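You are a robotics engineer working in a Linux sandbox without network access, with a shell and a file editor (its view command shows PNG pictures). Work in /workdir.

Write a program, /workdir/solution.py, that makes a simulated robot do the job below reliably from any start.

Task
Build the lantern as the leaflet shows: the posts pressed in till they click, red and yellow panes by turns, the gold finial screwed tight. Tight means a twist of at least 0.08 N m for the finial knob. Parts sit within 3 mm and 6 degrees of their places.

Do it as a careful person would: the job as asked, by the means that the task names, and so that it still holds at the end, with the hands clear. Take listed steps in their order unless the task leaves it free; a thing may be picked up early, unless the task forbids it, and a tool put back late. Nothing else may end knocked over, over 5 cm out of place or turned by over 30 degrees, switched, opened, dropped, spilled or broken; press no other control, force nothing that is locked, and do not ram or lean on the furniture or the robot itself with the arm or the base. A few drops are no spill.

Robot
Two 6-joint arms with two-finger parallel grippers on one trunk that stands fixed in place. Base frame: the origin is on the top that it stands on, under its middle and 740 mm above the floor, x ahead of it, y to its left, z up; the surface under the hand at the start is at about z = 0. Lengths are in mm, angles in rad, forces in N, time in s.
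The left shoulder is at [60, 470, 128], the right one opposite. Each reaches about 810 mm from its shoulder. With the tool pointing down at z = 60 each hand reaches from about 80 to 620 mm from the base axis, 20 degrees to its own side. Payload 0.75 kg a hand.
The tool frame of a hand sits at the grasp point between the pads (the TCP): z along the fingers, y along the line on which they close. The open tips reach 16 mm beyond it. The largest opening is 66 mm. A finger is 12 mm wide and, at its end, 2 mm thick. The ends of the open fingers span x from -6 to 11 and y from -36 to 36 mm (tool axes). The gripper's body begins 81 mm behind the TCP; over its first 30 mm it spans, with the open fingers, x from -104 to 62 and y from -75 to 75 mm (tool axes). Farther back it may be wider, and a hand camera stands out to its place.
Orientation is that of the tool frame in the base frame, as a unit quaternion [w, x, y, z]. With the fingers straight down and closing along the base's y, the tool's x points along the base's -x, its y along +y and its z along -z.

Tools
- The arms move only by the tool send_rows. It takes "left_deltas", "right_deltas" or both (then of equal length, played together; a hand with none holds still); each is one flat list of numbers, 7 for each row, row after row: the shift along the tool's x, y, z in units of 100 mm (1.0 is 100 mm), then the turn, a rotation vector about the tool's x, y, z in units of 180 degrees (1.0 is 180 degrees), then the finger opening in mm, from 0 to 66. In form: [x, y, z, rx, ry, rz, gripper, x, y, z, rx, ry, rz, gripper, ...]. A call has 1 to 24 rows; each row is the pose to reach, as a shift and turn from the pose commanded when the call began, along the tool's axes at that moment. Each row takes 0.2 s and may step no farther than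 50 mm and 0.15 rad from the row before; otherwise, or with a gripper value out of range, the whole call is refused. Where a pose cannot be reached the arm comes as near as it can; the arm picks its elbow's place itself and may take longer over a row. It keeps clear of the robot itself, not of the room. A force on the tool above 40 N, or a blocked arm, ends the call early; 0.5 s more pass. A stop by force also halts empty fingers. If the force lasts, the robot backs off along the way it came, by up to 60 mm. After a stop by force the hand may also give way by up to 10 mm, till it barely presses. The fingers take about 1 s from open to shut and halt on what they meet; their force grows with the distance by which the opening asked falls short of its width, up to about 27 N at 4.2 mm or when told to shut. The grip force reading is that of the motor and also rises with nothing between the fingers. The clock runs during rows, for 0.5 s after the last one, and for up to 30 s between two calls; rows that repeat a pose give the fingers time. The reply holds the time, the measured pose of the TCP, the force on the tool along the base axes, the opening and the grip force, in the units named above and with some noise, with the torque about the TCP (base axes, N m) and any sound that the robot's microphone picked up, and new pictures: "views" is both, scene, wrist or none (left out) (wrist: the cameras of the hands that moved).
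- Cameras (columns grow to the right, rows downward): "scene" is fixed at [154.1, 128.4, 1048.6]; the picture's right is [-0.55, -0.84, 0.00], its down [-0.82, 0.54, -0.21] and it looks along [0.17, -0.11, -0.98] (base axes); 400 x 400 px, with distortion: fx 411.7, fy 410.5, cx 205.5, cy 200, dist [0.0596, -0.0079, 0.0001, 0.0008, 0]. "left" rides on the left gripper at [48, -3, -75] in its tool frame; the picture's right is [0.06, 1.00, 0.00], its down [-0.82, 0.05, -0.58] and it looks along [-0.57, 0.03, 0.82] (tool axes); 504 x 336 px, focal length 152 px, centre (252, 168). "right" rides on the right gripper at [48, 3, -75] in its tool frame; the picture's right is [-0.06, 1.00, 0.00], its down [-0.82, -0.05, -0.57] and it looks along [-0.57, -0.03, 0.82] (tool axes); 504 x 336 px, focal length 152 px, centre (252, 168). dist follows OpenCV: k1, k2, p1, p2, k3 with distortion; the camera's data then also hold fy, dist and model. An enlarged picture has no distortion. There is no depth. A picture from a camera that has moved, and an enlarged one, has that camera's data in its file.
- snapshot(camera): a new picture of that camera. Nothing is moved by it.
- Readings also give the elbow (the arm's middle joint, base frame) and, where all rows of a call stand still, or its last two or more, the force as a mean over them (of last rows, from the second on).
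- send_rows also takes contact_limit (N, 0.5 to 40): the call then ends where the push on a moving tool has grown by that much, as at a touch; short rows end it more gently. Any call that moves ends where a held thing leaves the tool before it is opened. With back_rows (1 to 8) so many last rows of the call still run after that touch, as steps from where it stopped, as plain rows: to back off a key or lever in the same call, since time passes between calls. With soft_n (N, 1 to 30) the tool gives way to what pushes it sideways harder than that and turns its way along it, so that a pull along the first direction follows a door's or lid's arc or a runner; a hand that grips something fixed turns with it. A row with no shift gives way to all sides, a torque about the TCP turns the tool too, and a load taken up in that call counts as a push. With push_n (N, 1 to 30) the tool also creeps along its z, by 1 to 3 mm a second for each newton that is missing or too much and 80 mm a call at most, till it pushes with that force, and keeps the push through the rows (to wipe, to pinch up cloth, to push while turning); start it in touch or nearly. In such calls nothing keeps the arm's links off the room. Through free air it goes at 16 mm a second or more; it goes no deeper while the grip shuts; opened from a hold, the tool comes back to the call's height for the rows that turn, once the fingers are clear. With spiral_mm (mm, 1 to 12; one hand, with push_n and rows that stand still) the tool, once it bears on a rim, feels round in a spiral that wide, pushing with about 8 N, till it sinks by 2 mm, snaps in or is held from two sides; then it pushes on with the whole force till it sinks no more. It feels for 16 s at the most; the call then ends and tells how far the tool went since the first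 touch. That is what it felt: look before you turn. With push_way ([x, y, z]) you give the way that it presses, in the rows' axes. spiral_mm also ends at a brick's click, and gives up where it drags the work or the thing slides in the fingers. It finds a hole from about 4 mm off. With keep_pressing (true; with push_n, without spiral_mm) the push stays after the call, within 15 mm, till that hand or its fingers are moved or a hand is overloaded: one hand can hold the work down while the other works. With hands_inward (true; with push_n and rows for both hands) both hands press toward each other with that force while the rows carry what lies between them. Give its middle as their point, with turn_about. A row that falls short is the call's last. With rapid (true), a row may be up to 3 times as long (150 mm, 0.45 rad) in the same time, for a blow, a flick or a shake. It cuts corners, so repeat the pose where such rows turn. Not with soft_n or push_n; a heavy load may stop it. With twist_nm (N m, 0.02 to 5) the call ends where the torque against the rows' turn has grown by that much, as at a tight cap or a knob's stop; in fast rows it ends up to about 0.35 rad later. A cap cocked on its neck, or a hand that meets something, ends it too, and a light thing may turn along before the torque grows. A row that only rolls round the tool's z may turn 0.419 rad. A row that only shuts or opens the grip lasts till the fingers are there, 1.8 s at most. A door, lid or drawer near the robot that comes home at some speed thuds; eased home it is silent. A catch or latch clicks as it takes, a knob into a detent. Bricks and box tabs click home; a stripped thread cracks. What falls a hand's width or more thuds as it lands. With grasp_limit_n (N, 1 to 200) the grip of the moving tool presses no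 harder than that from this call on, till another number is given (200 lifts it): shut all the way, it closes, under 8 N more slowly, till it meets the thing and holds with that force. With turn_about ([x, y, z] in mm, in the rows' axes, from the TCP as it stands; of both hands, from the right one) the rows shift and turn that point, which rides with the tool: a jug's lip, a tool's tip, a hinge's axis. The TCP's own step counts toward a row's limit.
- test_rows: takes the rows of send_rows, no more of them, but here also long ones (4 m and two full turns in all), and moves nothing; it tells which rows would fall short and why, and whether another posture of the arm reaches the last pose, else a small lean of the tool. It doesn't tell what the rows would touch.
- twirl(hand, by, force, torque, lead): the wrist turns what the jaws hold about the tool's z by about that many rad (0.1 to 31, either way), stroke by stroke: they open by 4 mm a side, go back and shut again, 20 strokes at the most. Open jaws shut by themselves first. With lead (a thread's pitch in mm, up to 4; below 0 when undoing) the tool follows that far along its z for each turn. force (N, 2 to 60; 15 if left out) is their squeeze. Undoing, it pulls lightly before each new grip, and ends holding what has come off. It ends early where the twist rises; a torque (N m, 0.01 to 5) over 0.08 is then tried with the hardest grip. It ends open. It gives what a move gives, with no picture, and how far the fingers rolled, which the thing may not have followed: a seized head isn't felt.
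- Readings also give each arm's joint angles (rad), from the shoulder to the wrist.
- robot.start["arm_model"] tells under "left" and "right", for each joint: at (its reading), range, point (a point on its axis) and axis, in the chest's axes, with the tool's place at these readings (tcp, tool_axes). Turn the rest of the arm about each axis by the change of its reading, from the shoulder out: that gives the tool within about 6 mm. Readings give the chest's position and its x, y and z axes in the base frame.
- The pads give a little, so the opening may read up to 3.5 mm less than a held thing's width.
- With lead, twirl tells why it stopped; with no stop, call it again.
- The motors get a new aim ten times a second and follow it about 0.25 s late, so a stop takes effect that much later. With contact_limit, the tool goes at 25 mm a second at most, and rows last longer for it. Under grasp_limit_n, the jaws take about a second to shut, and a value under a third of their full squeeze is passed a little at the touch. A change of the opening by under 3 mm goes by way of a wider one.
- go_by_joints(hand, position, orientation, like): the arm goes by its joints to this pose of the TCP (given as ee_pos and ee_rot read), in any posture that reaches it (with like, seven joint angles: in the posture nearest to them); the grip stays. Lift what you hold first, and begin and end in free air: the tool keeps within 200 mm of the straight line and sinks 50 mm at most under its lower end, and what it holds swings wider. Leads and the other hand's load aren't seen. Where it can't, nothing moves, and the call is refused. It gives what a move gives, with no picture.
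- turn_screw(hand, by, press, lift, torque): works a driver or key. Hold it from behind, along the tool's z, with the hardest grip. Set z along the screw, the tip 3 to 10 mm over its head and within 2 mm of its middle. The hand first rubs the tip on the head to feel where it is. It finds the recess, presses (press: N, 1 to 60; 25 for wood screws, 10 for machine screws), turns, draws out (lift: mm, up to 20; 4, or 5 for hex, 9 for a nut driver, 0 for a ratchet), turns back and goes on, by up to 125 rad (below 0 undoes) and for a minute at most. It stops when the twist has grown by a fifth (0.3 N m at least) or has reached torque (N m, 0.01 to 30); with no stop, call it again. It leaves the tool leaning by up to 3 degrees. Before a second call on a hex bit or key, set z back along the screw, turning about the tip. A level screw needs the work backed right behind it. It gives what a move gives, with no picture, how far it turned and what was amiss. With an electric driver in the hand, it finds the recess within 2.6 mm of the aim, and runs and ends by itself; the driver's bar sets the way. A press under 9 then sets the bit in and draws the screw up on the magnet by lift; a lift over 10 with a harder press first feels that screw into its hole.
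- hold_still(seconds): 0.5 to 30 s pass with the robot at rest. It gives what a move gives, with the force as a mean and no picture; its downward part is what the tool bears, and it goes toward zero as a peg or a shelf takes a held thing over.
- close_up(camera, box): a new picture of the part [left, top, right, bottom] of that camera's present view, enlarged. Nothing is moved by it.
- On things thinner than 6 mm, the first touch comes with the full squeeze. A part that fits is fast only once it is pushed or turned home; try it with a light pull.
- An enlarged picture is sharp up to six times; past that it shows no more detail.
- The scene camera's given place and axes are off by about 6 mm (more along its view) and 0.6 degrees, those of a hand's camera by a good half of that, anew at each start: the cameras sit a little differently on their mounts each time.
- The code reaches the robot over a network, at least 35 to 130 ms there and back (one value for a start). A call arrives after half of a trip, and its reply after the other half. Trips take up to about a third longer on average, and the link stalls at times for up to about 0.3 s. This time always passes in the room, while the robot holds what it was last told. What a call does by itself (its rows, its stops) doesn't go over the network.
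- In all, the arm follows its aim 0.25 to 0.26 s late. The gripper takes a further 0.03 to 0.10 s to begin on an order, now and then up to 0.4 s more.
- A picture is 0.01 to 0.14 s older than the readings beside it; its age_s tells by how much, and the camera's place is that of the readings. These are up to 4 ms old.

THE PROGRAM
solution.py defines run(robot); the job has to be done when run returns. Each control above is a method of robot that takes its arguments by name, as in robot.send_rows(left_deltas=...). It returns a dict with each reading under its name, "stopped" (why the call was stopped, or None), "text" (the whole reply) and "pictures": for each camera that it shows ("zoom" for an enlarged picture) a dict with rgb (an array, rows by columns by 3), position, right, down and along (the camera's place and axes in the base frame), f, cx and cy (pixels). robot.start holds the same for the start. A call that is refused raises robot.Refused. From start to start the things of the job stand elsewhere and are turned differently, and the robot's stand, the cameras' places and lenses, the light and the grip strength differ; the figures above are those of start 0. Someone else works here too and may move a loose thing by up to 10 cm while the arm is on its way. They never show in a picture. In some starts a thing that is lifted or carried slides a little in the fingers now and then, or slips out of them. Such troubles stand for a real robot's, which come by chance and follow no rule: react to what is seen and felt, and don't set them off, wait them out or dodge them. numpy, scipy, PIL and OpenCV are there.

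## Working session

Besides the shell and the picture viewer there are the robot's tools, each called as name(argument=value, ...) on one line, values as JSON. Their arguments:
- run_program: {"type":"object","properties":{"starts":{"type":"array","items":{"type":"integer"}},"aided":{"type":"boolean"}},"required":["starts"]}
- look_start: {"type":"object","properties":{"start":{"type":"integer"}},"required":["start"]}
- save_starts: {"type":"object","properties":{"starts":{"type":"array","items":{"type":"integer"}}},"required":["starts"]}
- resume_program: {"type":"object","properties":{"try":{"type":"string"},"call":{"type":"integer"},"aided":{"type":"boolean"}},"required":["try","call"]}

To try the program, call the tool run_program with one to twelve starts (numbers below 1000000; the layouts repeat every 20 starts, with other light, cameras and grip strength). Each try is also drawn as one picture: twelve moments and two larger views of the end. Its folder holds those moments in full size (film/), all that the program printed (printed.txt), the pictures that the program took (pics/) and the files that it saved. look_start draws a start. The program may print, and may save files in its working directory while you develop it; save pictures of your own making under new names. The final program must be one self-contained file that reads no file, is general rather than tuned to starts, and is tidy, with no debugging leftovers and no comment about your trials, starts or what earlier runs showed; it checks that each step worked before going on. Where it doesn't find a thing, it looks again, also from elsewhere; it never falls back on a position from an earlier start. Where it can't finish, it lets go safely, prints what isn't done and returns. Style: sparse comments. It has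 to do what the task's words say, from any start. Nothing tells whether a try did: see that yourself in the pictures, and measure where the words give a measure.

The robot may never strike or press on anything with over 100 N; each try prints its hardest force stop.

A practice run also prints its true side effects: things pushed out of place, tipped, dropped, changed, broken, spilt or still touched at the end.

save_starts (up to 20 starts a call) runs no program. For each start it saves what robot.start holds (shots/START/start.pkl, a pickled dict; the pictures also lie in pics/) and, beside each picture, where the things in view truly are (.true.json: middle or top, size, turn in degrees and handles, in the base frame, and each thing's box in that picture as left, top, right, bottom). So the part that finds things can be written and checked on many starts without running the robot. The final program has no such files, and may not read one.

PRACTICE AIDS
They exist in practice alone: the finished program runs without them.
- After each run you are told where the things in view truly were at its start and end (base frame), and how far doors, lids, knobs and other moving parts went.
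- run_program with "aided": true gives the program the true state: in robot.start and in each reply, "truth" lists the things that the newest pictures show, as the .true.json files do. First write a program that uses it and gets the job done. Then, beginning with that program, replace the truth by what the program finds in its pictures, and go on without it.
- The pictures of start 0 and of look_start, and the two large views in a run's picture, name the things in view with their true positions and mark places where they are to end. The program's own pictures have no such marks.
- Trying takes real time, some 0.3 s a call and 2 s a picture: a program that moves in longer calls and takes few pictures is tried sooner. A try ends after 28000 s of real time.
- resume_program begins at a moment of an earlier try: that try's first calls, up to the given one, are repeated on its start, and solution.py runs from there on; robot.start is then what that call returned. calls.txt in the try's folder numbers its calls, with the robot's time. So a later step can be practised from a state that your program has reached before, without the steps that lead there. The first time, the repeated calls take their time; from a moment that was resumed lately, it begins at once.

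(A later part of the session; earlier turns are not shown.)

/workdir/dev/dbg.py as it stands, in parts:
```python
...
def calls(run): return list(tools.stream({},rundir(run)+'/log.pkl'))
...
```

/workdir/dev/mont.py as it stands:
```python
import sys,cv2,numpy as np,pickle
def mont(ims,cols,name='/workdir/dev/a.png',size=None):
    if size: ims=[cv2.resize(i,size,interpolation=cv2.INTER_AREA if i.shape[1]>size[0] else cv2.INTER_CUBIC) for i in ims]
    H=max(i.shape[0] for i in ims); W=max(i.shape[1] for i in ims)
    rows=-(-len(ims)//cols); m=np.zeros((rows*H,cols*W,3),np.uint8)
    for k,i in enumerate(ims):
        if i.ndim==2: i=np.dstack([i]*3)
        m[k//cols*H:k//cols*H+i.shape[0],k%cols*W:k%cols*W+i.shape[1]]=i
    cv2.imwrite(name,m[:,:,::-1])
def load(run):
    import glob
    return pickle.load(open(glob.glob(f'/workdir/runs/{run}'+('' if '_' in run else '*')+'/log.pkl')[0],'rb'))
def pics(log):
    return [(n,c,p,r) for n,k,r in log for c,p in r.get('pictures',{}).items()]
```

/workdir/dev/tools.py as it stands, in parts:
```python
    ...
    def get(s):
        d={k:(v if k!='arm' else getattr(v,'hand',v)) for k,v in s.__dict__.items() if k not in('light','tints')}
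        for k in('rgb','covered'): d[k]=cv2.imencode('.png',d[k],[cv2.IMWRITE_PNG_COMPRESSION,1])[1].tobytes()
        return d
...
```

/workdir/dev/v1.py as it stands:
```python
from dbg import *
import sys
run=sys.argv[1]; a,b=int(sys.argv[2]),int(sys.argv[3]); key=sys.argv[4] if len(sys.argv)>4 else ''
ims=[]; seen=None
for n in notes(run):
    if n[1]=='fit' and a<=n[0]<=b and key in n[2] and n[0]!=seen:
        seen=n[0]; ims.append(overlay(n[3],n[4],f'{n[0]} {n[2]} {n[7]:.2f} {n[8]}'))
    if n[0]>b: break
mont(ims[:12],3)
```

View /workdir/runs/028_start19/film.png

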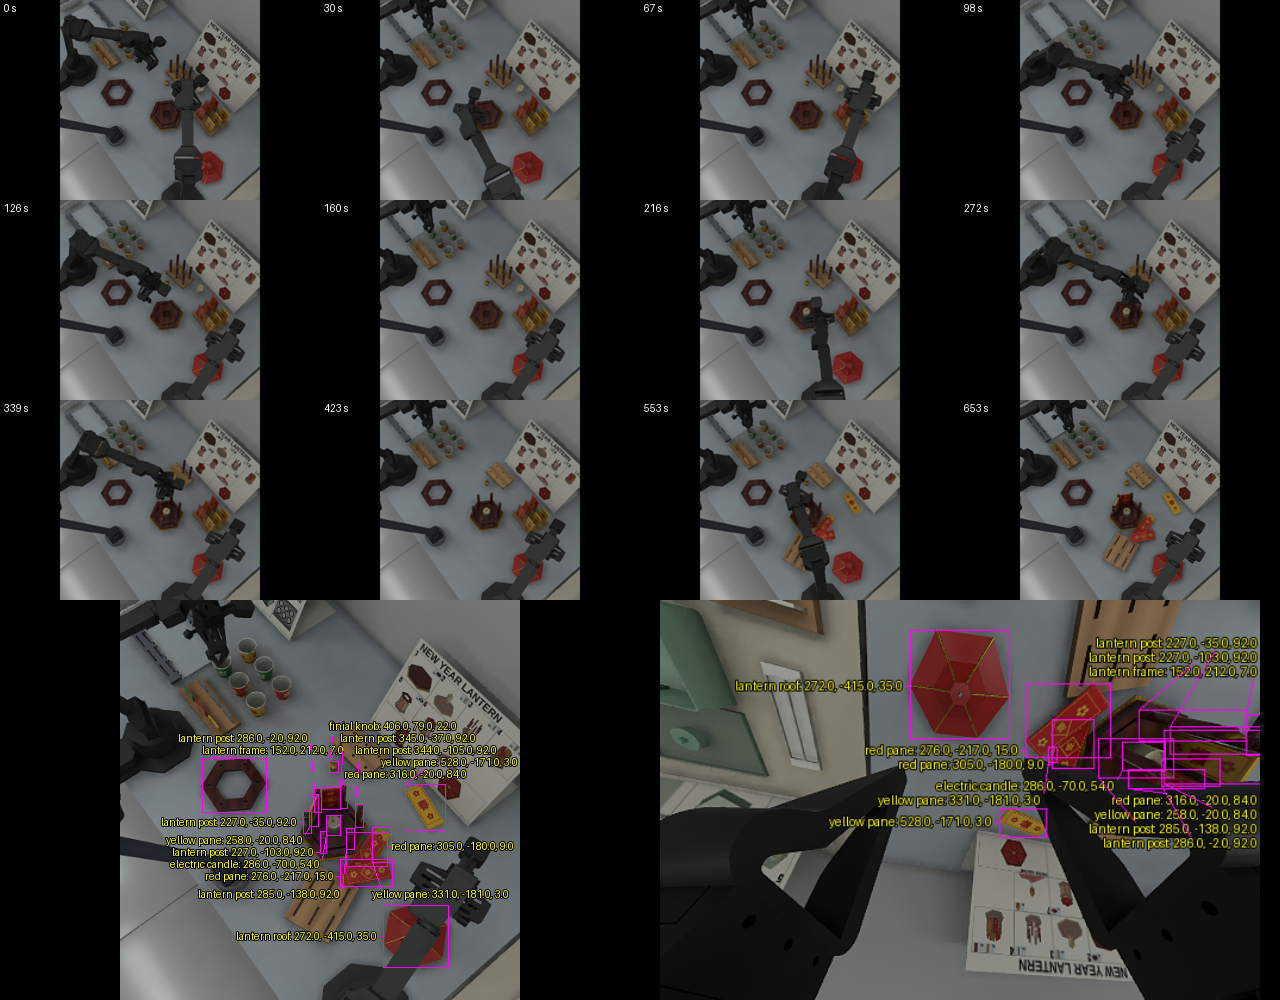

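```bash
cd /workdir/runs/028_start19; sed -n 153,217p trace.txt | cut -c1-220; cat printed.txt | tail -20; cd /workdir/dev; cat logger.py | head -60
```

```text
[263 417s] === install pane 7
[268 428s]   fit sight pane slack 6 moved [-0.59 -0.49 -1.12] [-0.05  1.58 -0.39] share 0.99 good 113 at [ 415.66 -189.69    3.88]
[270 431s]   fit sight pane slack 2.5 moved [ 0.14  1.54 -1.01] [0.31 0.02 0.5 ] share 0.97 good 126 at [ 415.8  -188.15    2.88]
[272 436s] take pane red right True gap 4.0 lean 7 hold dev [ 0.    0.05  0.22  0.08 -0.   -0.  ]
[276 443s]   fit sight_load pane slack 3 moved [ 0.43 -1.79  1.94] [-0.19  0.12  0.  ] share 1.00 good 127 at [ 181.5  -171.82   92.32]
[276 443s]   same 103
[276 443s] load [-0.36 -1.78  1.96 -0.13  0.19  0.  ] True
[279 447s]   fit sight_load pane slack 3 moved [ 0.08  0.09 -0.22] [-0.02 -0.05  0.02] share 0.72 good 92 at [198.55 -68.62  49.67]
[279 447s]   same 93
[279 447s] load [ 0.08  0.09 -0.22 -0.02 -0.05  0.02] False
[280 447s]   fit sight_lantern slack 2.5 moved [-0.66  0.56  0.11] [ 0.11  0.04 -0.03] share 0.82 good 242 at [285.68 -70.67  30.11]
[281 451s] line_up [226.78 -70.29  18.15] q [ 1.16  0.2   1.55  0.06  1.27 -0.4 ] gap 4.0
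[283 454s]   peck 5.16 off [-0.78 -1.14]
[284 457s]   press 1 short [-0.08 -0.07  0.7 ]  F [0.3, -0.2, 4.4] gap 4.0
[287 461s] LET GO right [226.78 -70.29  18.15]
[288 461s]   fit sight_seated pane slack 3 moved [ 0.01  0.25 -1.2 ] [-0.18  0.1   0.04] share 0.92 good 48 at [226.8  -70.06  16.8 ]
[288 461s] seated pane [226.79 -70.31] [ 0.12  0.45 -1.2 ]
[288 461s] === install pane 7
[293 472s]   fit sight pane slack 6 moved [ 0.39 -0.95 -0.78] [0.1  0.18 0.33] share 0.89 good 67 at [227.18 -71.26  17.22]
[295 474s]   fit sight pane slack 2.5 moved [-0.02 -0.64 -0.34] [ 0.1  -0.01 -0.04] share 0.86 good 55 at [227.16 -71.9   16.88]
[297 479s] take pane red left True gap 4.0 lean 14 hold dev [ 0.    0.7   0.19  0.01 -0.    0.  ]
[302 487s]   fit sight_load pane slack 3 moved [0.17 1.02 1.98] [-1.12 -0.01  0.58] share 0.94 good 111 at [141.54 -43.58  92.31]
[302 487s]   same 87
[302 487s] load [-0.08 -1.03  1.98  1.11  0.12  0.58] True
[305 494s]   fit sight_load pane slack 3 moved [ 0.07 -0.04 -0.27] [ 0.06  0.11 -0.05] share 0.94 good 118 at [330.41   5.3   47.87]
[305 494s]   same 108
[305 494s] load [-0.    0.08 -0.27 -0.12 -0.01 -0.05] False
[306 494s]   fit sight_lantern slack 2.5 moved [ 0.33  0.11 -0.19] [ 0.05 -0.04  0.04] share 0.84 good 207 at [286.   -70.56  29.81]
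[307 497s] line_up [315.73 -19.71  17.87] q [ 1.15  0.6   0.95 -0.18  1.4   0.61] gap 4.0
[310 502s]   peck 5.61 off [0.96 0.31]
[311 505s]   press 1 short [ 0.14 -2.28  1.06]  F [3.3, -10.2, 11.3] gap 4.0
[314 509s] LET GO left [315.73 -19.71  17.87]
[315 509s]   fit sight_seated pane slack 3 moved [ 0.11 -0.57 -0.08] [ 0.14  0.51 -0.13] share 0.89 good 67 at [315.83 -20.29  17.92]
[315 509s] seated pane [315.72 -19.72] [ 0.28  0.96 -0.08]
[315 509s] checkpoint 8
[315 509s] === install pane 8
[320 519s]   fit sight pane slack 6 moved [-2.51 -0.1  -0.84] [-0.08 -0.09  3.11] share 0.59 good 77 at [ 407.46 -269.05    4.16]
[322 521s]   fit sight pane slack 2.5 moved [-0.2  -0.29  0.07] [ 0.09  0.08 -0.14] share 0.62 good 80 at [ 407.26 -269.34    4.23]
[326 527s] take pane yellow right True gap 4.2 lean 7 hold dev [-0.   -0.05  1.62  0.04 -0.   -0.  ]
[330 533s]   fit sight_load pane slack 3 moved [-3.63 -0.38 -0.95] [-0.76  1.99 -1.5 ] share 0.88 good 100 at [ 325.89 -300.19   85.47]
[330 533s]   same 19
[330 533s] load [-3.62 -0.31 -1.02 -0.7   2.03 -1.48] True
[334 542s]   fit sight_load pane slack 3 moved [ 7.91  1.51 -1.3 ] [-0.01 -3.14  1.18] share 0.73 good 94 at [250.16   8.41  46.54]
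[334 542s]   same 34
[334 542s] load [ 2.62  7.62 -1.28  2.72 -1.57  1.18] True
[337 546s]   fit sight_load pane slack 3 moved [ 2.03 -2.54  1.06] [-1.26 -1.34  1.29] share 1.00 good 127 at [158.18   2.46  90.83]
[337 546s]   same 25
[337 546s] load [ 3.25 -0.04  1.06  0.24 -1.83  1.28] True
[340 550s]   fit sight_load pane slack 3 moved [ 0.06  0.02 -0.18] [-0.07 -0.    0.14] share 0.94 good 121 at [242.08   7.07  48.72]
[340 550s]   same 120
[340 550s] load [ 0.02  0.06 -0.18 -0.03 -0.06  0.14] False
[341 550s]   fit sight_lantern slack 2.5 moved [-0.04 -1.24  0.2 ] [-0.07  0.07 -0.6 ] share 0.85 good 240 at [285.96 -71.81  30.2 ]
[342 553s] line_up [257.31 -20.36  18.18] q [ 1.18  0.41  1.24 -0.06  1.39  0.7 ] gap 4.0
[347 559s]   peck 6.22 off [-0.19  0.03]
[348 561s]   press 1 short [-0.1   1.52 -0.35]  F [1.7, 4.5, 7.7] gap 4.0
[351 565s] LET GO right [257.31 -20.36  18.18]
[352 565s]   fit sight_seated pane slack 3 moved [-0.02  0.58 -0.22] [ 1.66  1.21 -0.25] share 0.96 good 74 at [257.31 -19.77  17.78]
[352 565s] seated pane [257.33 -20.35] [ 1.83  0.55 -0.26]
[352 565s] checkpoint 9
[352 565s] === install pane 9
[355 572s]   fit sight pane slack 6 moved [0.12 1.58 0.12] [-0.02  0.   -0.02] share 0.00 good 0 at [ 460.23 -191.07    5.12]
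[355 572s] take pane red right False gap 19.9 lean 7 hold dev 
[366 589s] find pane 0.23 [ 262.71 -198.55] -25
[400 643s] find pane 0.2 [ 592.6 -184.4] 19
[400 643s] TROUBLE the pane is not to be seen ['put_panes', 'install', 'install', 'fetch', 'search_for']
Trouble the pane is not to be seen
time 652.7 placed 9
import pickle, time, numpy as np, cv2, tools
class Proxy:
    def __init__(s,robot):
        s._r=robot; s.start=robot.start; s.Refused=robot.Refused; s.t0=time.time(); s.offset=0; s.n=0; s.last=robot.start; s.truth=[]
        s._log=open('log.pkl','wb'); s._notes=open('notes.pkl','wb'); s._trace=open('trace.txt','w'); s._put('start',{},robot.start)
    def _put(s,n,k,r):
        pickle.dump((n,k,{a:b for a,b in r.items() if a!='pictures'}),s._log); s._log.flush()
    def __getattr__(s,n):
        f=getattr(s._r,n)
        def g(**k):
            s.n+=1
            r=f(**k); s._put(n,k,r)
            if 'time' in r: s.last=r
            if r.get('truth'): s.truth=r['truth'] if isinstance(r['truth'],list) else r['truth'].get('things',r['truth'])
            if r.get('heard') or r.get('stopped'): s.say('   <%s>'%n,r.get('heard') or '',(r.get('stopped') or '')[:150])
            return r
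        return g
    def calls(s): return s.n+s.offset
    def say(s,*a): print('[%d %.0fs]'%(s.calls(),s.last.get('time',0)),*a,file=s._trace,flush=True)
    def note(s,*a): tools.dump((s.calls(),)+a,s._notes); s._notes.flush()
    def save(s): s.say('real time',round(time.time()-s.t0),'cpu',round(time.process_time()))
```

```bash
cd /workdir/dev; python3 v1.py 028_start19 315 356
```

```text
(no output)
```

View /workdir/dev/a.png

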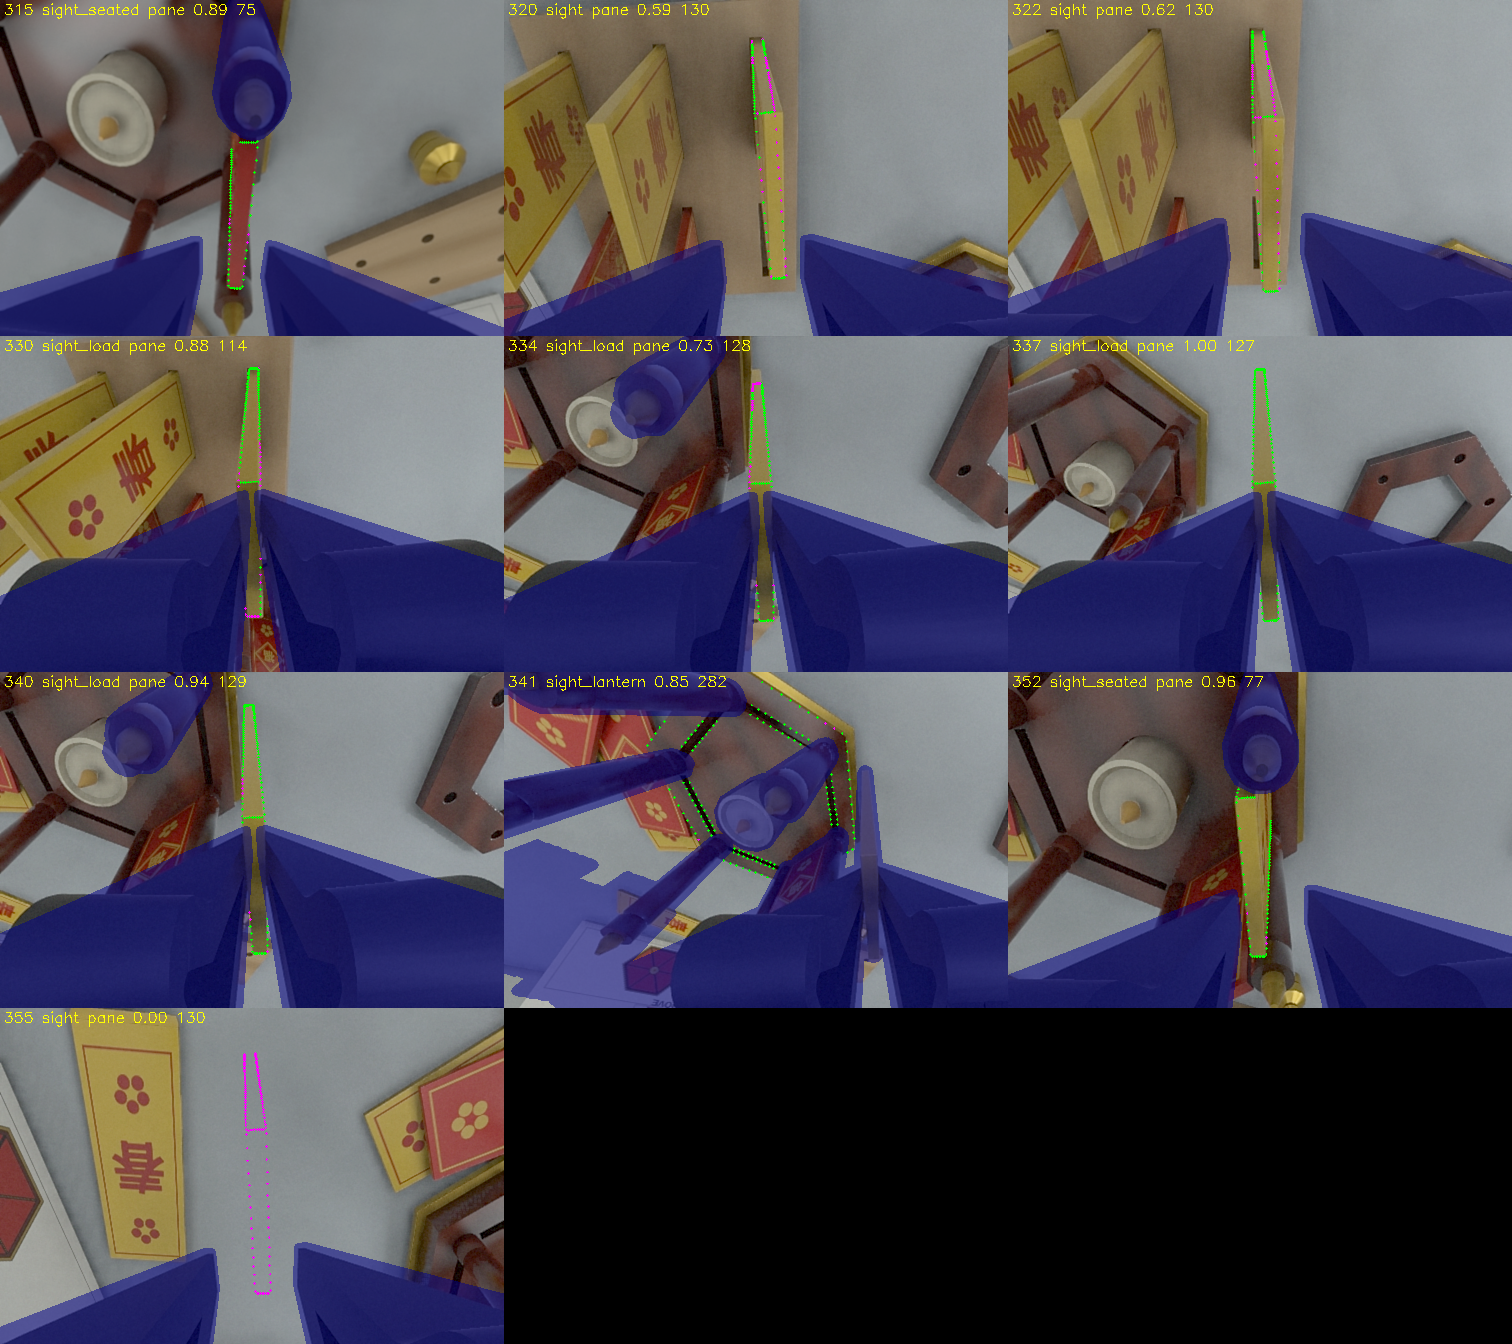

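```bash
cd /workdir/dev; cat > q1.py <<'E'
from dbg import *
import sys
run=sys.argv[1]; a,b=int(sys.argv[2]),int(sys.argv[3])
C=calls(run)
for i in range(a,b+1):
    n,k,r=C[i]
    if 'time' not in r: print(i,n); continue
    h='left' if ('left_deltas' in k or k.get('hand')=='left') else 'right'
    print(i,n[:9],h[0],len(k.get(h+'_deltas',[]))//7,r['time'],r[h+'_ee_pos'],'F',r[h+'_contact_force'],'T',r[h+'_torque'],'g',r[h+'_finger_gap'],r[h+'_grasp_force'],r.get('heard',''),r.get('stopped') or '')
E
python3 q1.py 028_start19 316 342; python3 q1.py 028_start19 264 280
```

```text
316 send_rows l 19 513.4 [291.1, 412.5, 290.0] F [-3.9, 0.5, -5.3] T [0.05, -0.2, 0.0] g 19.1 0.0  
317 go_by_joi l 0 514.2 [291.1, 412.5, 290.1] F [-2.9, 0.7, -3.9] T [0.02, -0.23, 0.04] g 19.1 0.1  
318 send_rows r 16 518.0 [410.5, -263.6, 181.6] F [-2.0, -1.2, -2.7] T [0.02, -0.12, -0.02] g 19.9 0.1  
319 go_by_joi r 0 518.8 [410.5, -263.6, 181.7] F [-2.1, -0.8, -1.4] T [0.09, -0.18, -0.02] g 19.9 0.0  
320 close_up
321 send_rows r 7 521.1 [408.0, -262.3, 160.7] F [-0.5, 0.1, -0.8] T [0.15, -0.1, -0.05] g 19.9 0.0  
322 close_up
323 send_rows r 8 524.4 [408.5, -264.5, 124.7] F [0.3, 0.9, -1.4] T [0.04, 0.09, 0.01] g 19.9 0.1  
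324 send_rows r 1 525.2 [409.2, -263.2, 124.8] F [4.6, 0.8, -0.3] T [0.03, 0.13, 0.0] g 19.9 0.1  
325 send_rows r 1 526.0 [409.0, -263.3, 124.8] F [4.3, 3.3, 0.8] T [0.09, -0.09, -0.02] g 19.9 0.0  
326 send_rows r 1 527.2 [408.9, -263.4, 124.8] F [4.4, 2.5, -0.1] T [0.02, 0.0, -0.13] g 4.2 22.1  
327 send_rows r 9 529.5 [406.2, -264.5, 152.4] F [-0.3, -1.0, -7.6] T [0.1, 0.02, -0.07] g 4.0 21.9  
328 send_rows r 9 532.0 [331.4, -292.3, 207.1] F [1.1, 0.7, -4.5] T [-0.29, 0.28, 0.02] g 4.2 22.2  
329 go_by_joi r 0 532.8 [331.5, -292.3, 207.2] F [-0.9, -1.3, -5.8] T [-0.31, 0.26, 0.03] g 4.2 22.0  
330 close_up
331 send_rows r 24 539.1 [143.4, -66.6, 310.6] F [-0.9, -6.1, -1.8] T [-0.21, 0.12, -0.02] g 4.0 21.9  
332 send_rows r 10 541.7 [240.2, 9.8, 169.4] F [1.9, 2.0, -0.5] T [-0.15, 0.14, -0.02] g 4.0 21.6  
333 go_by_joi r 0 542.5 [240.4, 10.3, 169.5] F [4.1, 11.6, 2.2] T [-0.23, 0.16, 0.0] g 4.0 22.1  
334 close_up
335 send_rows r 9 545.2 [153.3, 7.5, 210.9] F [0.3, 6.0, 1.5] T [-0.25, -0.04, -0.01] g 4.0 21.9  
336 go_by_joi r 0 546.0 [153.3, 7.8, 210.9] F [0.3, 7.6, 2.5] T [-0.26, -0.03, -0.04] g 4.0 22.1  
337 close_up
338 send_rows r 9 548.7 [241.3, 10.1, 169.2] F [1.5, 3.8, -1.5] T [0.18, -0.06, 0.0] g 4.0 22.4  
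339 go_by_joi r 0 549.5 [241.3, 10.0, 169.3] F [-0.7, -0.5, -2.7] T [0.24, -0.1, -0.02] g 4.0 22.1  
340 close_up
341 close_up
342 send_rows r 13 553.3 [257.4, -15.9, 158.1] F [2.5, 6.8, 0.2] T [0.0, 0.11, 0.01] g 4.0 21.9  
264 send_rows l 21 423.1 [292.0, 413.1, 291.2] F [2.5, 0.1, 2.7] T [-0.06, 0.26, -0.04] g 28.6 0.0  
265 go_by_joi l 0 423.9 [292.4, 413.3, 291.1] F [1.6, 0.4, 0.9] T [-0.12, -0.03, -0.06] g 28.6 0.0  
266 send_rows r 14 427.3 [415.9, -182.3, 182.3] F [-3.8, -2.6, -2.9] T [0.08, -0.28, -0.05] g 19.6 0.0  
267 go_by_joi r 0 428.1 [416.0, -182.5, 182.4] F [1.8, 2.0, -0.4] T [-0.11, -0.01, 0.0] g 19.6 0.0  
268 close_up
269 send_rows r 7 430.6 [419.5, -183.5, 160.0] F [-2.8, -1.7, -2.6] T [0.07, -0.23, -0.05] g 19.6 0.0  
270 close_up
271 send_rows r 8 434.4 [419.1, -182.5, 124.8] F [-2.3, -1.6, -2.5] T [0.11, -0.09, 0.0] g 19.6 0.0  
272 send_rows r 1 435.6 [419.3, -182.7, 125.0] F [-2.1, -1.0, -0.3] T [0.2, -0.13, -0.05] g 4.0 22.2  
273 send_rows r 9 438.0 [416.4, -182.6, 158.0] F [3.0, 1.9, 2.0] T [-0.07, 0.25, 0.03] g 4.0 22.2  
274 send_rows r 17 442.3 [176.7, -166.7, 212.9] F [2.7, 5.9, 2.5] T [-0.19, 0.19, 0.0] g 4.0 22.2  
275 go_by_joi r 0 443.0 [176.5, -166.7, 212.8] F [1.5, 3.8, -0.2] T [0.06, 0.09, -0.02] g 4.0 22.3  
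276 close_up
277 send_rows r 11 446.3 [195.5, -63.2, 170.2] F [1.5, 2.6, -1.8] T [0.22, 0.0, -0.04] g 4.0 21.4  
278 go_by_joi r 0 447.1 [195.5, -63.2, 170.3] F [1.4, 2.8, -0.6] T [0.18, 0.0, -0.04] g 4.0 21.8  
279 close_up
280 close_up
```

```bash
cd /workdir/runs/028_start3; grep -n "install\|TROUBLE" trace.txt | tail -8; awk '/install pane 8/{p=1} p' trace.txt | cut -c1-200 | grep -v "same\|\] load" | head -70
```

```text
100:[195 315s] === install post 4
117:[218 350s] === install post 5
136:[243 390s] === install post 6
152:[262 422s] === install pane 7
169:[291 471s] === install pane 7
187:[323 523s] === install pane 8
236:[403 652s] TROUBLE the pane does not go into its place ['build', 'put_panes', 'install', 'install', 'fit_in']
283:[471 765s] TROUBLE the pane does not go into its place ['put_panes', 'install', 'install', 'recover', 'fit_in']
[323 523s] === install pane 8
[328 533s]   fit sight pane slack 6 moved [-1.1   3.42 -4.57] [ 0.16 -1.15  1.59] share 0.93 good 121 at [ 332.47 -283.01    0.43]
[330 536s]   fit sight pane slack 2.5 moved [ 0.05  3.24 -1.28] [ 0.38 -0.19  0.16] share 0.92 good 119 at [ 332.52 -279.77   -0.85]
[335 543s] take pane yellow right True gap 4.0 lean 14 hold dev [ 0.    0.47 -0.42  0.28 -0.    0.  ]
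[339 550s]   fit sight_load pane slack 3 moved [ 4.13 -4.34 -2.33] [-1.93 -1.21 -0.06] share 0.92 good 108 at [ 211.28 -146.73   86.72]
[343 563s]   fit sight_load pane slack 3 moved [ 8.14  4.15 -1.8 ] [ 1.43 -2.45 -0.31] share 0.77 good 91 at [248.    61.63  50.12]
[346 566s]   fit sight_load pane slack 3 moved [-0.13 -0.05  0.02] [-0.05  0.07  0.01] share 0.93 good 110 at [153.91  56.75  88.87]
[349 570s]   fit sight_load pane slack 3 moved [0.09 0.01 0.26] [ 0.2   0.   -1.29] share 0.80 good 96 at [241.49  59.52  49.76]
[350 570s]   fit sight_lantern slack 2.5 moved [-0.19  0.55  0.24] [ 0.09  0.04 -0.09] share 0.86 good 199 at [284.54 -17.69  30.24]
[351 573s] line_up [254.76  33.14  18.34] q [ 1.28  0.52  1.06 -0.21  1.37  0.72] gap 4.0
[356 580s]   peck 8.35 off [-2.81 -1.03]
[357 582s]   press 1 short [0.44 4.02 2.95]  F [3.5, 12.6, 11.3] gap 4.0
[358 584s]   press 3 short [1.01 4.48 3.02]  F [2.6, 11.1, 13.5] gap 4.0
[364 594s]   fit sight_load pane slack 3 moved [-3.88 -3.42  2.54] [-0.39 -0.38 -0.33] share 0.87 good 103 at [149.2   52.97  92.26]
[367 597s]   fit sight_load pane slack 3 moved [-0.09  0.26 -0.3 ] [-0.51  0.78  0.08] share 0.80 good 99 at [240.72  60.61  50.13]
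[368 597s]   fit sight_lantern slack 2.5 moved [-1.98 -0.33  0.09] [-0.17  0.41  0.8 ] share 0.62 good 133 at [282.56 -18.02  30.09]
[369 601s] line_up [252.    32.33  18.15] q [ 1.26  0.53  1.06 -0.19  1.36  0.69] gap 4.0
[374 607s]   peck 5.34 off [-3.2  -0.03]
[375 610s]   press 1 short [-2.87  5.38  5.88]  F [1.9, 9.9, 12.9] gap 4.1
[376 612s]   press 3 short [-2.42  5.5   5.88]  F [0.1, 7.6, 12.5] gap 4.0
[382 621s]   fit sight_load pane slack 3 moved [-0.02 -0.16  1.61] [ 0.07 -0.27 -0.08] share 0.90 good 104 at [170.78  53.16  90.98]
[385 624s]   fit sight_load pane slack 3 moved [ 0.08  0.55 -1.93] [-0.43  0.86  0.07] share 0.80 good 100 at [237.48  57.69  51.73]
[388 628s]   fit sight_load pane slack 3 moved [-0.08  0.21  0.5 ] [ 0.76 -1.08 -0.12] share 0.88 good 108 at [168.78  54.1   88.99]
[391 632s]   fit sight_load pane slack 3 moved [ 0.11  0.14 -1.86] [-1.1   1.93  0.19] share 0.77 good 95 at [235.85  57.96  49.9 ]
[392 632s]   fit sight_lantern slack 2.5 moved [ 0.08 -0.21  0.05] [ 0.07 -0.03  1.09] share 0.88 good 201 at [282.65 -18.23  30.05]
[393 635s] line_up [251.23  31.59  18.09] q [ 1.25  0.54  1.04 -0.17  1.37  0.65] gap 4.0
[398 642s]   peck 3.33 off [-4.88  3.03]
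[399 644s]   press 1 short [-3.5   7.43  7.95]  F [2.1, 10.0, 15.1] gap 4.0
[400 647s]   press 3 short [-3.09  5.36  7.96]  F [-4.1, -8.3, 8.3] gap 4.0
[403 652s] TROUBLE the pane does not go into its place ['build', 'put_panes', 'install', 'install', 'fit_in']
[410 664s]   fit sight_load pane slack 3 moved [ 2.21  0.49 -1.4 ] [ 0.21 -0.69 -0.07] share 0.85 good 105 at [ 349.58 -105.45   88.57]
[414 673s]   fit sight_load pane slack 3 moved [-0.64  8.88 -1.11] [ 3.44  0.3  -0.14] share 0.72 good 91 at [ 333.23 -269.1    30.85]
[417 677s]   fit sight_load pane slack 3 moved [ 0.08 -0.17  0.77] [ 0.01  0.02 -0.28] share 0.90 good 111 at [ 233.48 -363.6    91.7 ]
[420 681s]   fit sight_load pane slack 3 moved [ 0.12  1.05 -3.58] [-1.35 -0.11 -0.19] share 0.74 good 93 at [ 331.76 -278.6    28.13]
[420 681s] line_up [ 332.52 -279.77   -0.85] q [ 0.5  -0.09  1.95  0.23  1.23 -1.37] gap 4.0
[422 686s]   peck 2.18 off [ 0.   -0.34]
[424 690s]   peck 2.55 off [ 0.53 -0.51]
[426 694s]   peck 2.21 off [ 0.02 -0.52]
[428 697s]   peck 2.41 off [-0.78 -0.14]
[430 701s]   peck 2.32 off [-0.76  0.6 ]
[433 706s]   peck 2.39 off [-1.16 -0.61]
[438 712s]   peck 2.48 off [ 0.24 -0.34]
[442 718s]   fit sight_load pane slack 3 moved [-0.6  -0.27  0.54] [0.2  0.21 0.83] share 0.86 good 102 at [ 233.28 -360.49   91.24]
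[445 722s]   fit sight_load pane slack 3 moved [-0.01  8.94 -1.36] [ 3.72  0.26 -1.43] share 0.69 good 83 at [ 332.24 -270.84   28.49]
[448 726s]   fit sight_load pane slack 3 moved [ 0.19 -0.11  0.33] [-0.38 -0.08 -0.08] share 0.85 good 99 at [ 234.05 -361.15   91.6 ]
[451 730s]   fit sight_load pane slack 3 moved [ 0.9   0.96 -2.73] [ 0.1  -0.25 -1.3 ] share 0.72 good 87 at [ 332.03 -278.77   27.86]
[451 730s] line_up [ 332.52 -279.77   -0.85] q [ 0.49 -0.1   1.97  0.25  1.23 -1.38] gap 4.0
[453 735s]   peck 4.36 off [-1.58 -1.38]
[454 737s]   press 1 short [7.4  1.48 7.07]  F [4.2, -0.1, 16.6] gap 4.4
[455 740s]   press 3 short [6.91 1.96 7.08]  F [-0.7, -3.2, 14.3] gap 4.3
[460 746s]   fit sight_load pane slack 3 moved [-1.33 -1.02  1.39] [-0.18  0.43  1.58] share 0.87 good 103 at [ 232.36 -360.33   92.48]
[463 751s]   fit sight_load pane slack 3 moved [-0.17  0.59 -0.3 ] [-0.31  0.02 -0.02] share 0.63 good 74 at [ 331.54 -279.23   30.72]
[463 751s] line_up [ 332.52 -279.77   -0.85] q [ 0.48 -0.11  1.96  0.25  1.23 -1.38] gap 4.0
[467 757s]   peck 3.19 off [ 0.06 -0.52]
[468 760s]   press 1 short [7.42 2.01 8.35]  F [4.4, -0.1, 18.2] gap 4.5
[469 762s]   press 3 short [7.16 2.41 8.24]  F [1.6, -0.4, 19.1] gap 4.4
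[471 765s] TROUBLE the pane does not go into its place ['put_panes', 'install', 'install', 'recover', 'fit_in']
[471 765s] checkpoint fail
[475 773s] real time 949 cpu 39
```

```bash
cd /workdir/dev; python3 v1.py 028_start3 326 369; grep -n "left 8\|right 8\|left [0-9]\|right [0-9]" ../runs/028_start*/trace.txt | grep -v take | cut -c1-260 | sed 's/.*028_//'
```

```text
start0/trace.txt:11:[35 57s] right 8 [ 0.   -0.02  0.19 -1.19  1.69 -1.49 -0.18  4.68 -0.4  -0.33 -0.01 -0.13  0.    0.    1.11] [279.91 -71.58  30.  ] 29.819071499931532
start0/trace.txt:21:[80 129s] left 8 [ 1.02  0.42 -0.24 -3.57  1.87 -0.47 -3.23 -3.99  8.28 -0.03  0.16  0.19 -0.35 -4.2   0.49] [279.91 -71.58  30.  ] 29.819071499931532
start1/trace.txt:11:[35 58s] right 8 [ 0.   -0.02  0.42 -1.42  1.77  3.39 -0.35 -0.58 -1.38 -0.44  0.07  0.15 -0.    0.    0.45] [280.12 -72.67  30.  ] 29.604625175677768
start1/trace.txt:21:[80 131s] left 8 [ 0.5  -0.23 -0.16  0.56 -0.16 -1.41  0.22 -1.01 -3.87  0.07 -0.25 -0.13  0.99  0.46  0.38] [280.12 -72.67  30.  ] 29.604625175677768
start10/trace.txt:11:[35 56s] right 8 [ 0.    0.12 -0.15 -0.52 -1.47  1.88  1.1  -0.56  2.91  0.15 -0.1   0.02 -0.   -0.    0.45] [291.47 -71.1   30.  ] 29.838254558586417
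start10/trace.txt:21:[80 126s] left 8 [-0.23  0.21  0.38 -1.24  0.72  0.34 -0.05  0.68  0.7   0.31  0.15  0.18  4.22 -4.14  0.97] [291.47 -71.1   30.  ] 29.838254558586417
start13/trace.txt:11:[35 56s] right 8 [ 0.    0.17 -0.34 -0.91  1.64  1.01  1.61  1.69  0.62  0.07 -0.06  0.1   0.    0.    0.72] [283.21 -21.66  30.  ] 29.58805880500268
start13/trace.txt:21:[80 130s] left 8 [ 0.97 -0.12  0.39 -1.54 -1.98  6.24 -0.13  0.33 -0.75 -0.05 -0.14 -0.34 -2.43 -0.99  0.42] [283.21 -21.66  30.  ] 29.58805880500268
start14/trace.txt:11:[35 57s] right 8 [ 0.    0.29 -0.32 -1.11 -1.61 -0.1   1.47  2.04 -0.29 -0.16 -0.13 -0.12 -0.   -0.    0.56] [294.42 -22.4   30.  ] 29.835869740980154
start14/trace.txt:21:[80 130s] left 8 [-0.41 -0.06  0.12  1.15  0.07  1.47 -1.17  1.16  8.8   0.29  0.13 -0.01  9.79 -1.8   0.84] [294.42 -22.4   30.  ] 29.835869740980154
start15/trace.txt:11:[35 57s] right 8 [-0.   -0.34  0.07  2.21  0.33 -2.65  2.33  0.62 -3.74 -0.1   0.13  0.16  0.   -0.    0.12] [277.72 -65.93  30.  ] 30.58999608888821
start15/trace.txt:21:[80 129s] left 8 [-1.1  -0.04  0.27  2.13  0.57  1.07 -3.24 -0.51 -2.59 -0.1   0.14  0.26 -7.77  3.82  0.76] [277.72 -65.93  30.  ] 30.58999608888821
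start16/trace.txt:11:[35 58s] right 8 [-0.   -0.34 -0.25  4.77  1.48  2.46  2.74 -2.26  6.08 -0.17  0.11  0.42  0.   -0.   -0.04] [270.47 -59.98  30.  ] 31.30783957768591
start16/trace.txt:21:[80 131s] left 8 [ -1.39  -0.1   -0.21   1.96   1.63   1.84  -2.88  -1.17  -0.74  -0.26  -0.18  -0.22 -16.59   7.76  -0.39] [270.47 -59.98  30.  ] 31.30783957768591
start17/trace.txt:11:[35 57s] right 8 [ 0.    0.19 -0.13 -2.31 -1.57 -4.45 -4.42  0.63  0.52  0.18  0.33  0.14 -0.   -0.    1.28] [296.26 -73.58  30.  ] 29.142617579806128
start17/trace.txt:21:[80 130s] left 8 [ 0.7   0.26  0.11 -1.48  2.15  1.83 -2.45  1.09  3.47  0.18 -0.25 -0.39 20.14 -2.39  0.5 ] [296.26 -73.58  30.  ] 29.142617579806128
start18/trace.txt:11:[35 56s] right 8 [-0.    0.24 -0.23 -0.28  0.07 -2.67 -0.25  0.66 -0.9  -0.15  0.08 -0.   -0.    0.    0.67] [286.61 -70.73  30.  ] 29.933135501500796
start18/trace.txt:21:[80 127s] left 8 [ 0.83 -0.22 -0.56 -0.57 -1.69  1.35 -1.07 -3.32 -6.66 -0.33 -0.2  -0.29 -1.63  1.42 -1.32] [286.61 -70.73  30.  ] 29.933135501500796
start19/trace.txt:11:[35 57s] right 8 [ 0.    0.06  0.26 -1.01  0.09 -1.28 -2.96  1.45 -1.11  0.2   0.22  0.02 -0.    0.    1.57] [285.65 -71.43  30.  ] 29.709986522397987
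start19/trace.txt:21:[80 129s] left 8 [-0.92 -0.48  0.54  2.91  0.86 -0.06 -0.6  -1.38  8.3   0.02 -0.05 -0.14  5.87  1.43  0.58] [285.65 -71.43  30.  ] 29.709986522397987
start2/trace.txt:11:[35 55s] right 8 [ 0.    0.12 -0.29 -2.14 -1.6   0.87 -0.3  -1.18 -5.25  0.02  0.01  0.03 -0.    0.    0.26] [297.2 -24.2  30. ] 29.309841336928827
start2/trace.txt:21:[80 125s] left 8 [-0.63  0.21 -0.09  1.9   0.26  1.55 -2.12 -1.23  4.21 -0.25  0.25  0.1  12.96 -2.2   0.45] [297.2 -24.2  30. ] 29.309841336928827
start3/trace.txt:11:[35 57s] right 8 [-0.   -0.06  0.17  0.96 -1.    2.37  0.86  0.4  -1.02 -0.3  -0.03  0.02  0.   -0.    0.33] [284.49 -17.5   30.  ] 30.358675425697285
start3/trace.txt:21:[80 130s] left 8 [ 0.57  0.42 -0.59 -1.97  0.59  3.08 -3.45  2.27 -8.25  0.41 -0.19 -0.36 -2.47  1.12  1.37] [284.49 -17.5   30.  ] 30.358675425697285
```

View /workdir/dev/a.png

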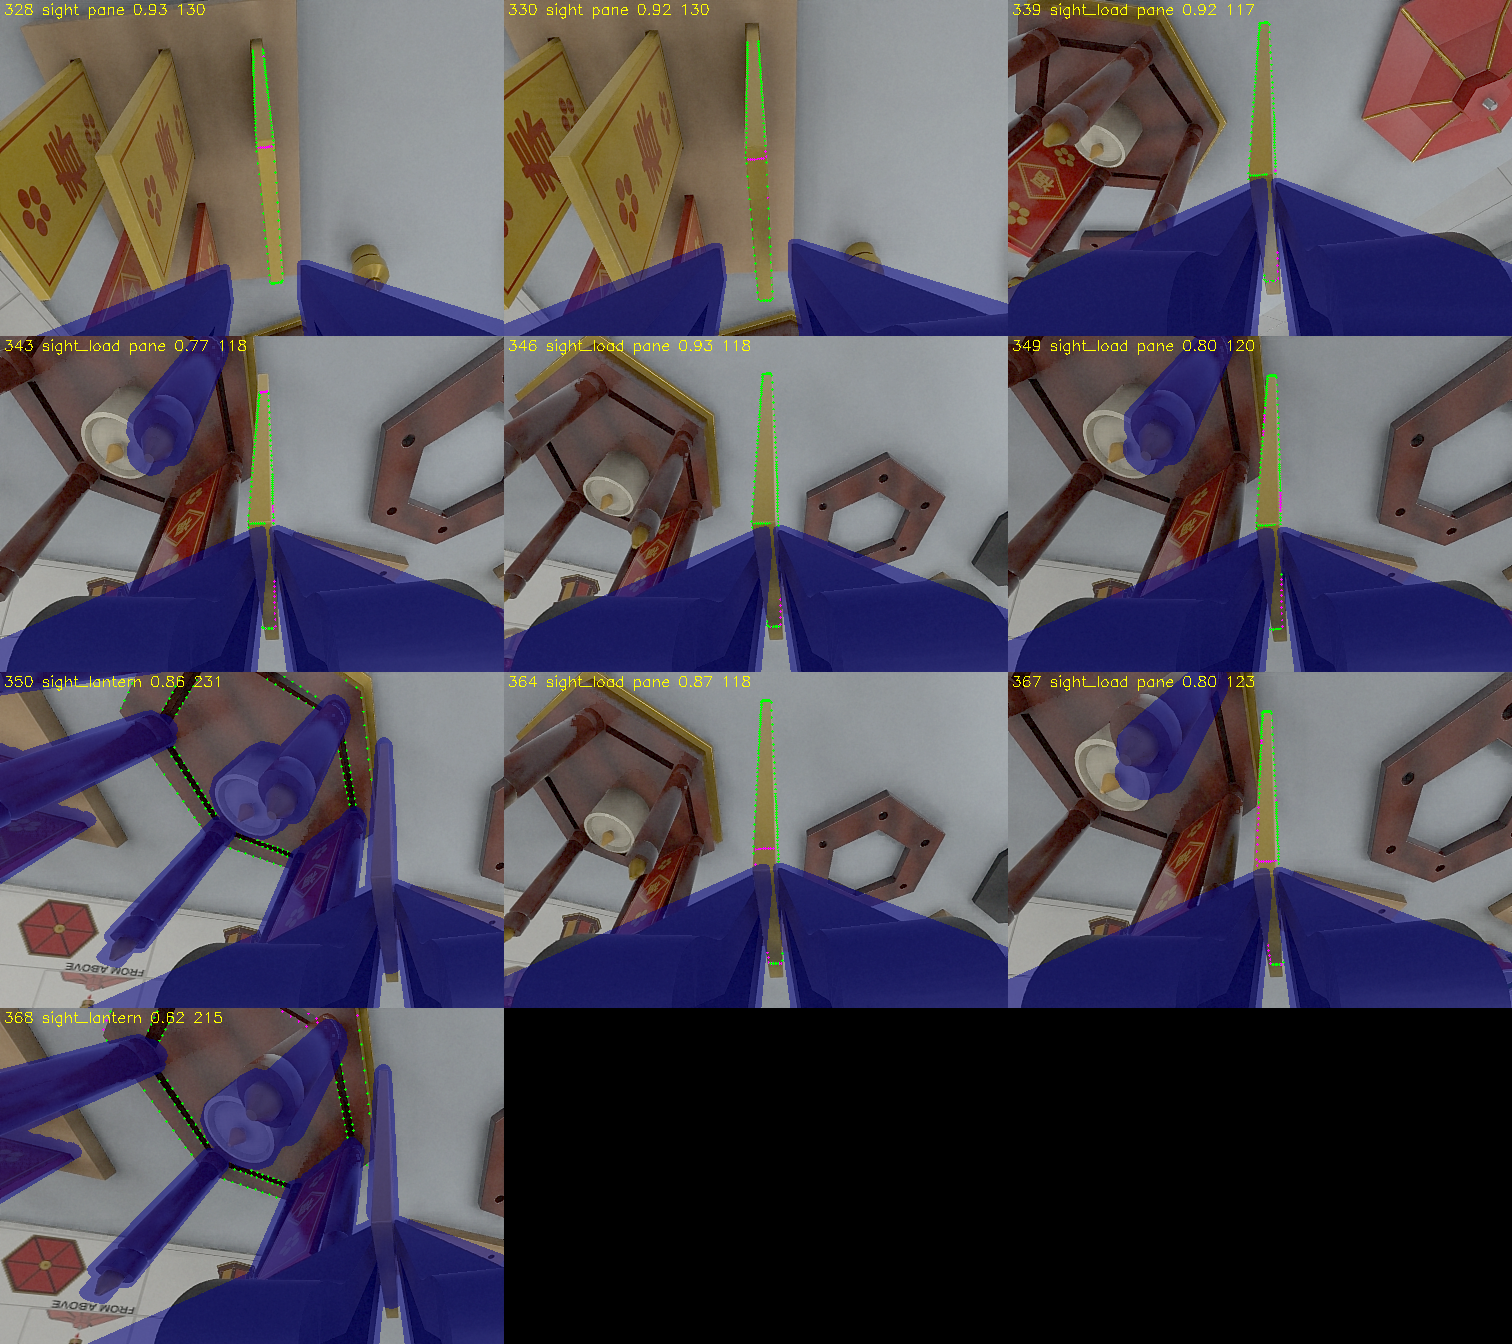

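```bash
cd /workdir/runs/028_start2; awk '/install finial/{p=1} p' trace.txt | cut -c1-190 | grep -v "same\|\] load" | head -60; cd ../../dev; A=$(grep "install finial" ../runs/028_start2/trace.txt | head -1 | tr -d '[' | cut -d' ' -f1); python3 v1.py 028_start2 $A 2000
```

```text
[635 972s] === install finial 15
[640 982s]   fit sight roof slack 5 moved [2.26 0.05 0.25] [-0.19 -0.2   0.23] share 0.88 good 188 at [298.63 -25.33 157.25]
[643 989s]   fit sight finial slack 6 moved [-0.22  0.67 -0.7 ] [ 0.01 -0.1  -0.  ] share 0.80 good 60 at [422.78  60.17  -0.7 ]
[645 991s]   fit sight finial slack 2.5 moved [-0.73 -0.1  -0.28] [ 0.04 -0.    0.  ] share 0.79 good 63 at [422.06  60.07  -0.98]
[647 996s] take finial yellow left True gap 25.5 lean 28 hold dev [-0.69  0.    0.87  0.    0.1   0.  ]
[651 1002s]   fit sight_load finial slack 3 moved [ 0.16 -0.73  0.77] [-0.93 -0.04 -0.  ] share 0.80 good 49 at [422.9   72.38  91.28]
[654 1007s]   fit sight_load finial slack 3 moved [ 2.38 -3.41 -0.86] [-2.08 -1.6  -0.01] share 0.77 good 47 at [300.44 -28.28 247.89]
[657 1012s]   fit sight_load finial slack 3 moved [-0.22  0.19  0.2 ] [0.51 0.38 0.  ] share 0.78 good 45 at [373.43 100.39  86.99]
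[660 1018s]   fit sight_load finial slack 3 moved [ 2.54 -3.56 -1.04] [-2.45 -1.81 -0.01] share 0.74 good 45 at [299.62 -28.04 246.69]
[661 1018s]   fit sight roof slack 2 moved [0.19 0.36 0.33] [-0.13 -0.21 -0.14] share 0.83 good 138 at [298.82 -24.98 157.33]
[661 1018s] line_up [298.6  -24.84 217.33] q [ 1.18  0.33  1.04 -0.1   1.29  0.1 ] gap 25.5
[665 1024s]   peck 0.87 off [ 0.05 -1.08]
[669 1030s]   peck -3.2 off [0.38 0.96]
[674 1036s]   peck -2.92 off [ 1.17 -0.45]
[676 1039s]   peck -3.08 off [-0.05  0.56]
[681 1045s]   peck -2.91 off [ 0.37 -1.36]
[686 1051s]   peck -2.88 off [ 0.91 -1.72]
[690 1056s]   peck -2.98 off [ 1.12 -2.18]
[695 1062s]   peck 0.98 off [ 1.37 -1.18]
[699 1069s]   fit sight_load finial slack 3 moved [ 1.01  1.24 -1.5 ] [-0.28 -0.56  0.08] share 0.11 good 10 at [401.09 117.39  89.78]
[699 1069s]   fit sight_load finial slack 3 moved [ 0.06  3.13 -1.16] [-0.09  0.24  0.12] share 0.20 good 18 at [400.14 119.29  90.12]
[700 1074s]    <send_rows>  stopped in row 7 (left hand): the held thing left the tool; the commanded pose is now the measured one
[700 1074s] TROUBLE left arm stopped: stopped in row 7 (left hand): the held thing left the tool; the commanded pose is now the measured one ['new', 'line_up', 'travel', 'follow', 'send']
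[713 1090s] find finial 0.27 [401.28  90.66] 0
[745 1138s] find finial 0.49 [362.5 404.5] 0
[745 1138s] TROUBLE the finial is not to be seen ['put_finial', 'install', 'install', 'recover', 'search_for']
[745 1138s] checkpoint fail
[749 1148s] real time 1464 cpu 70
```

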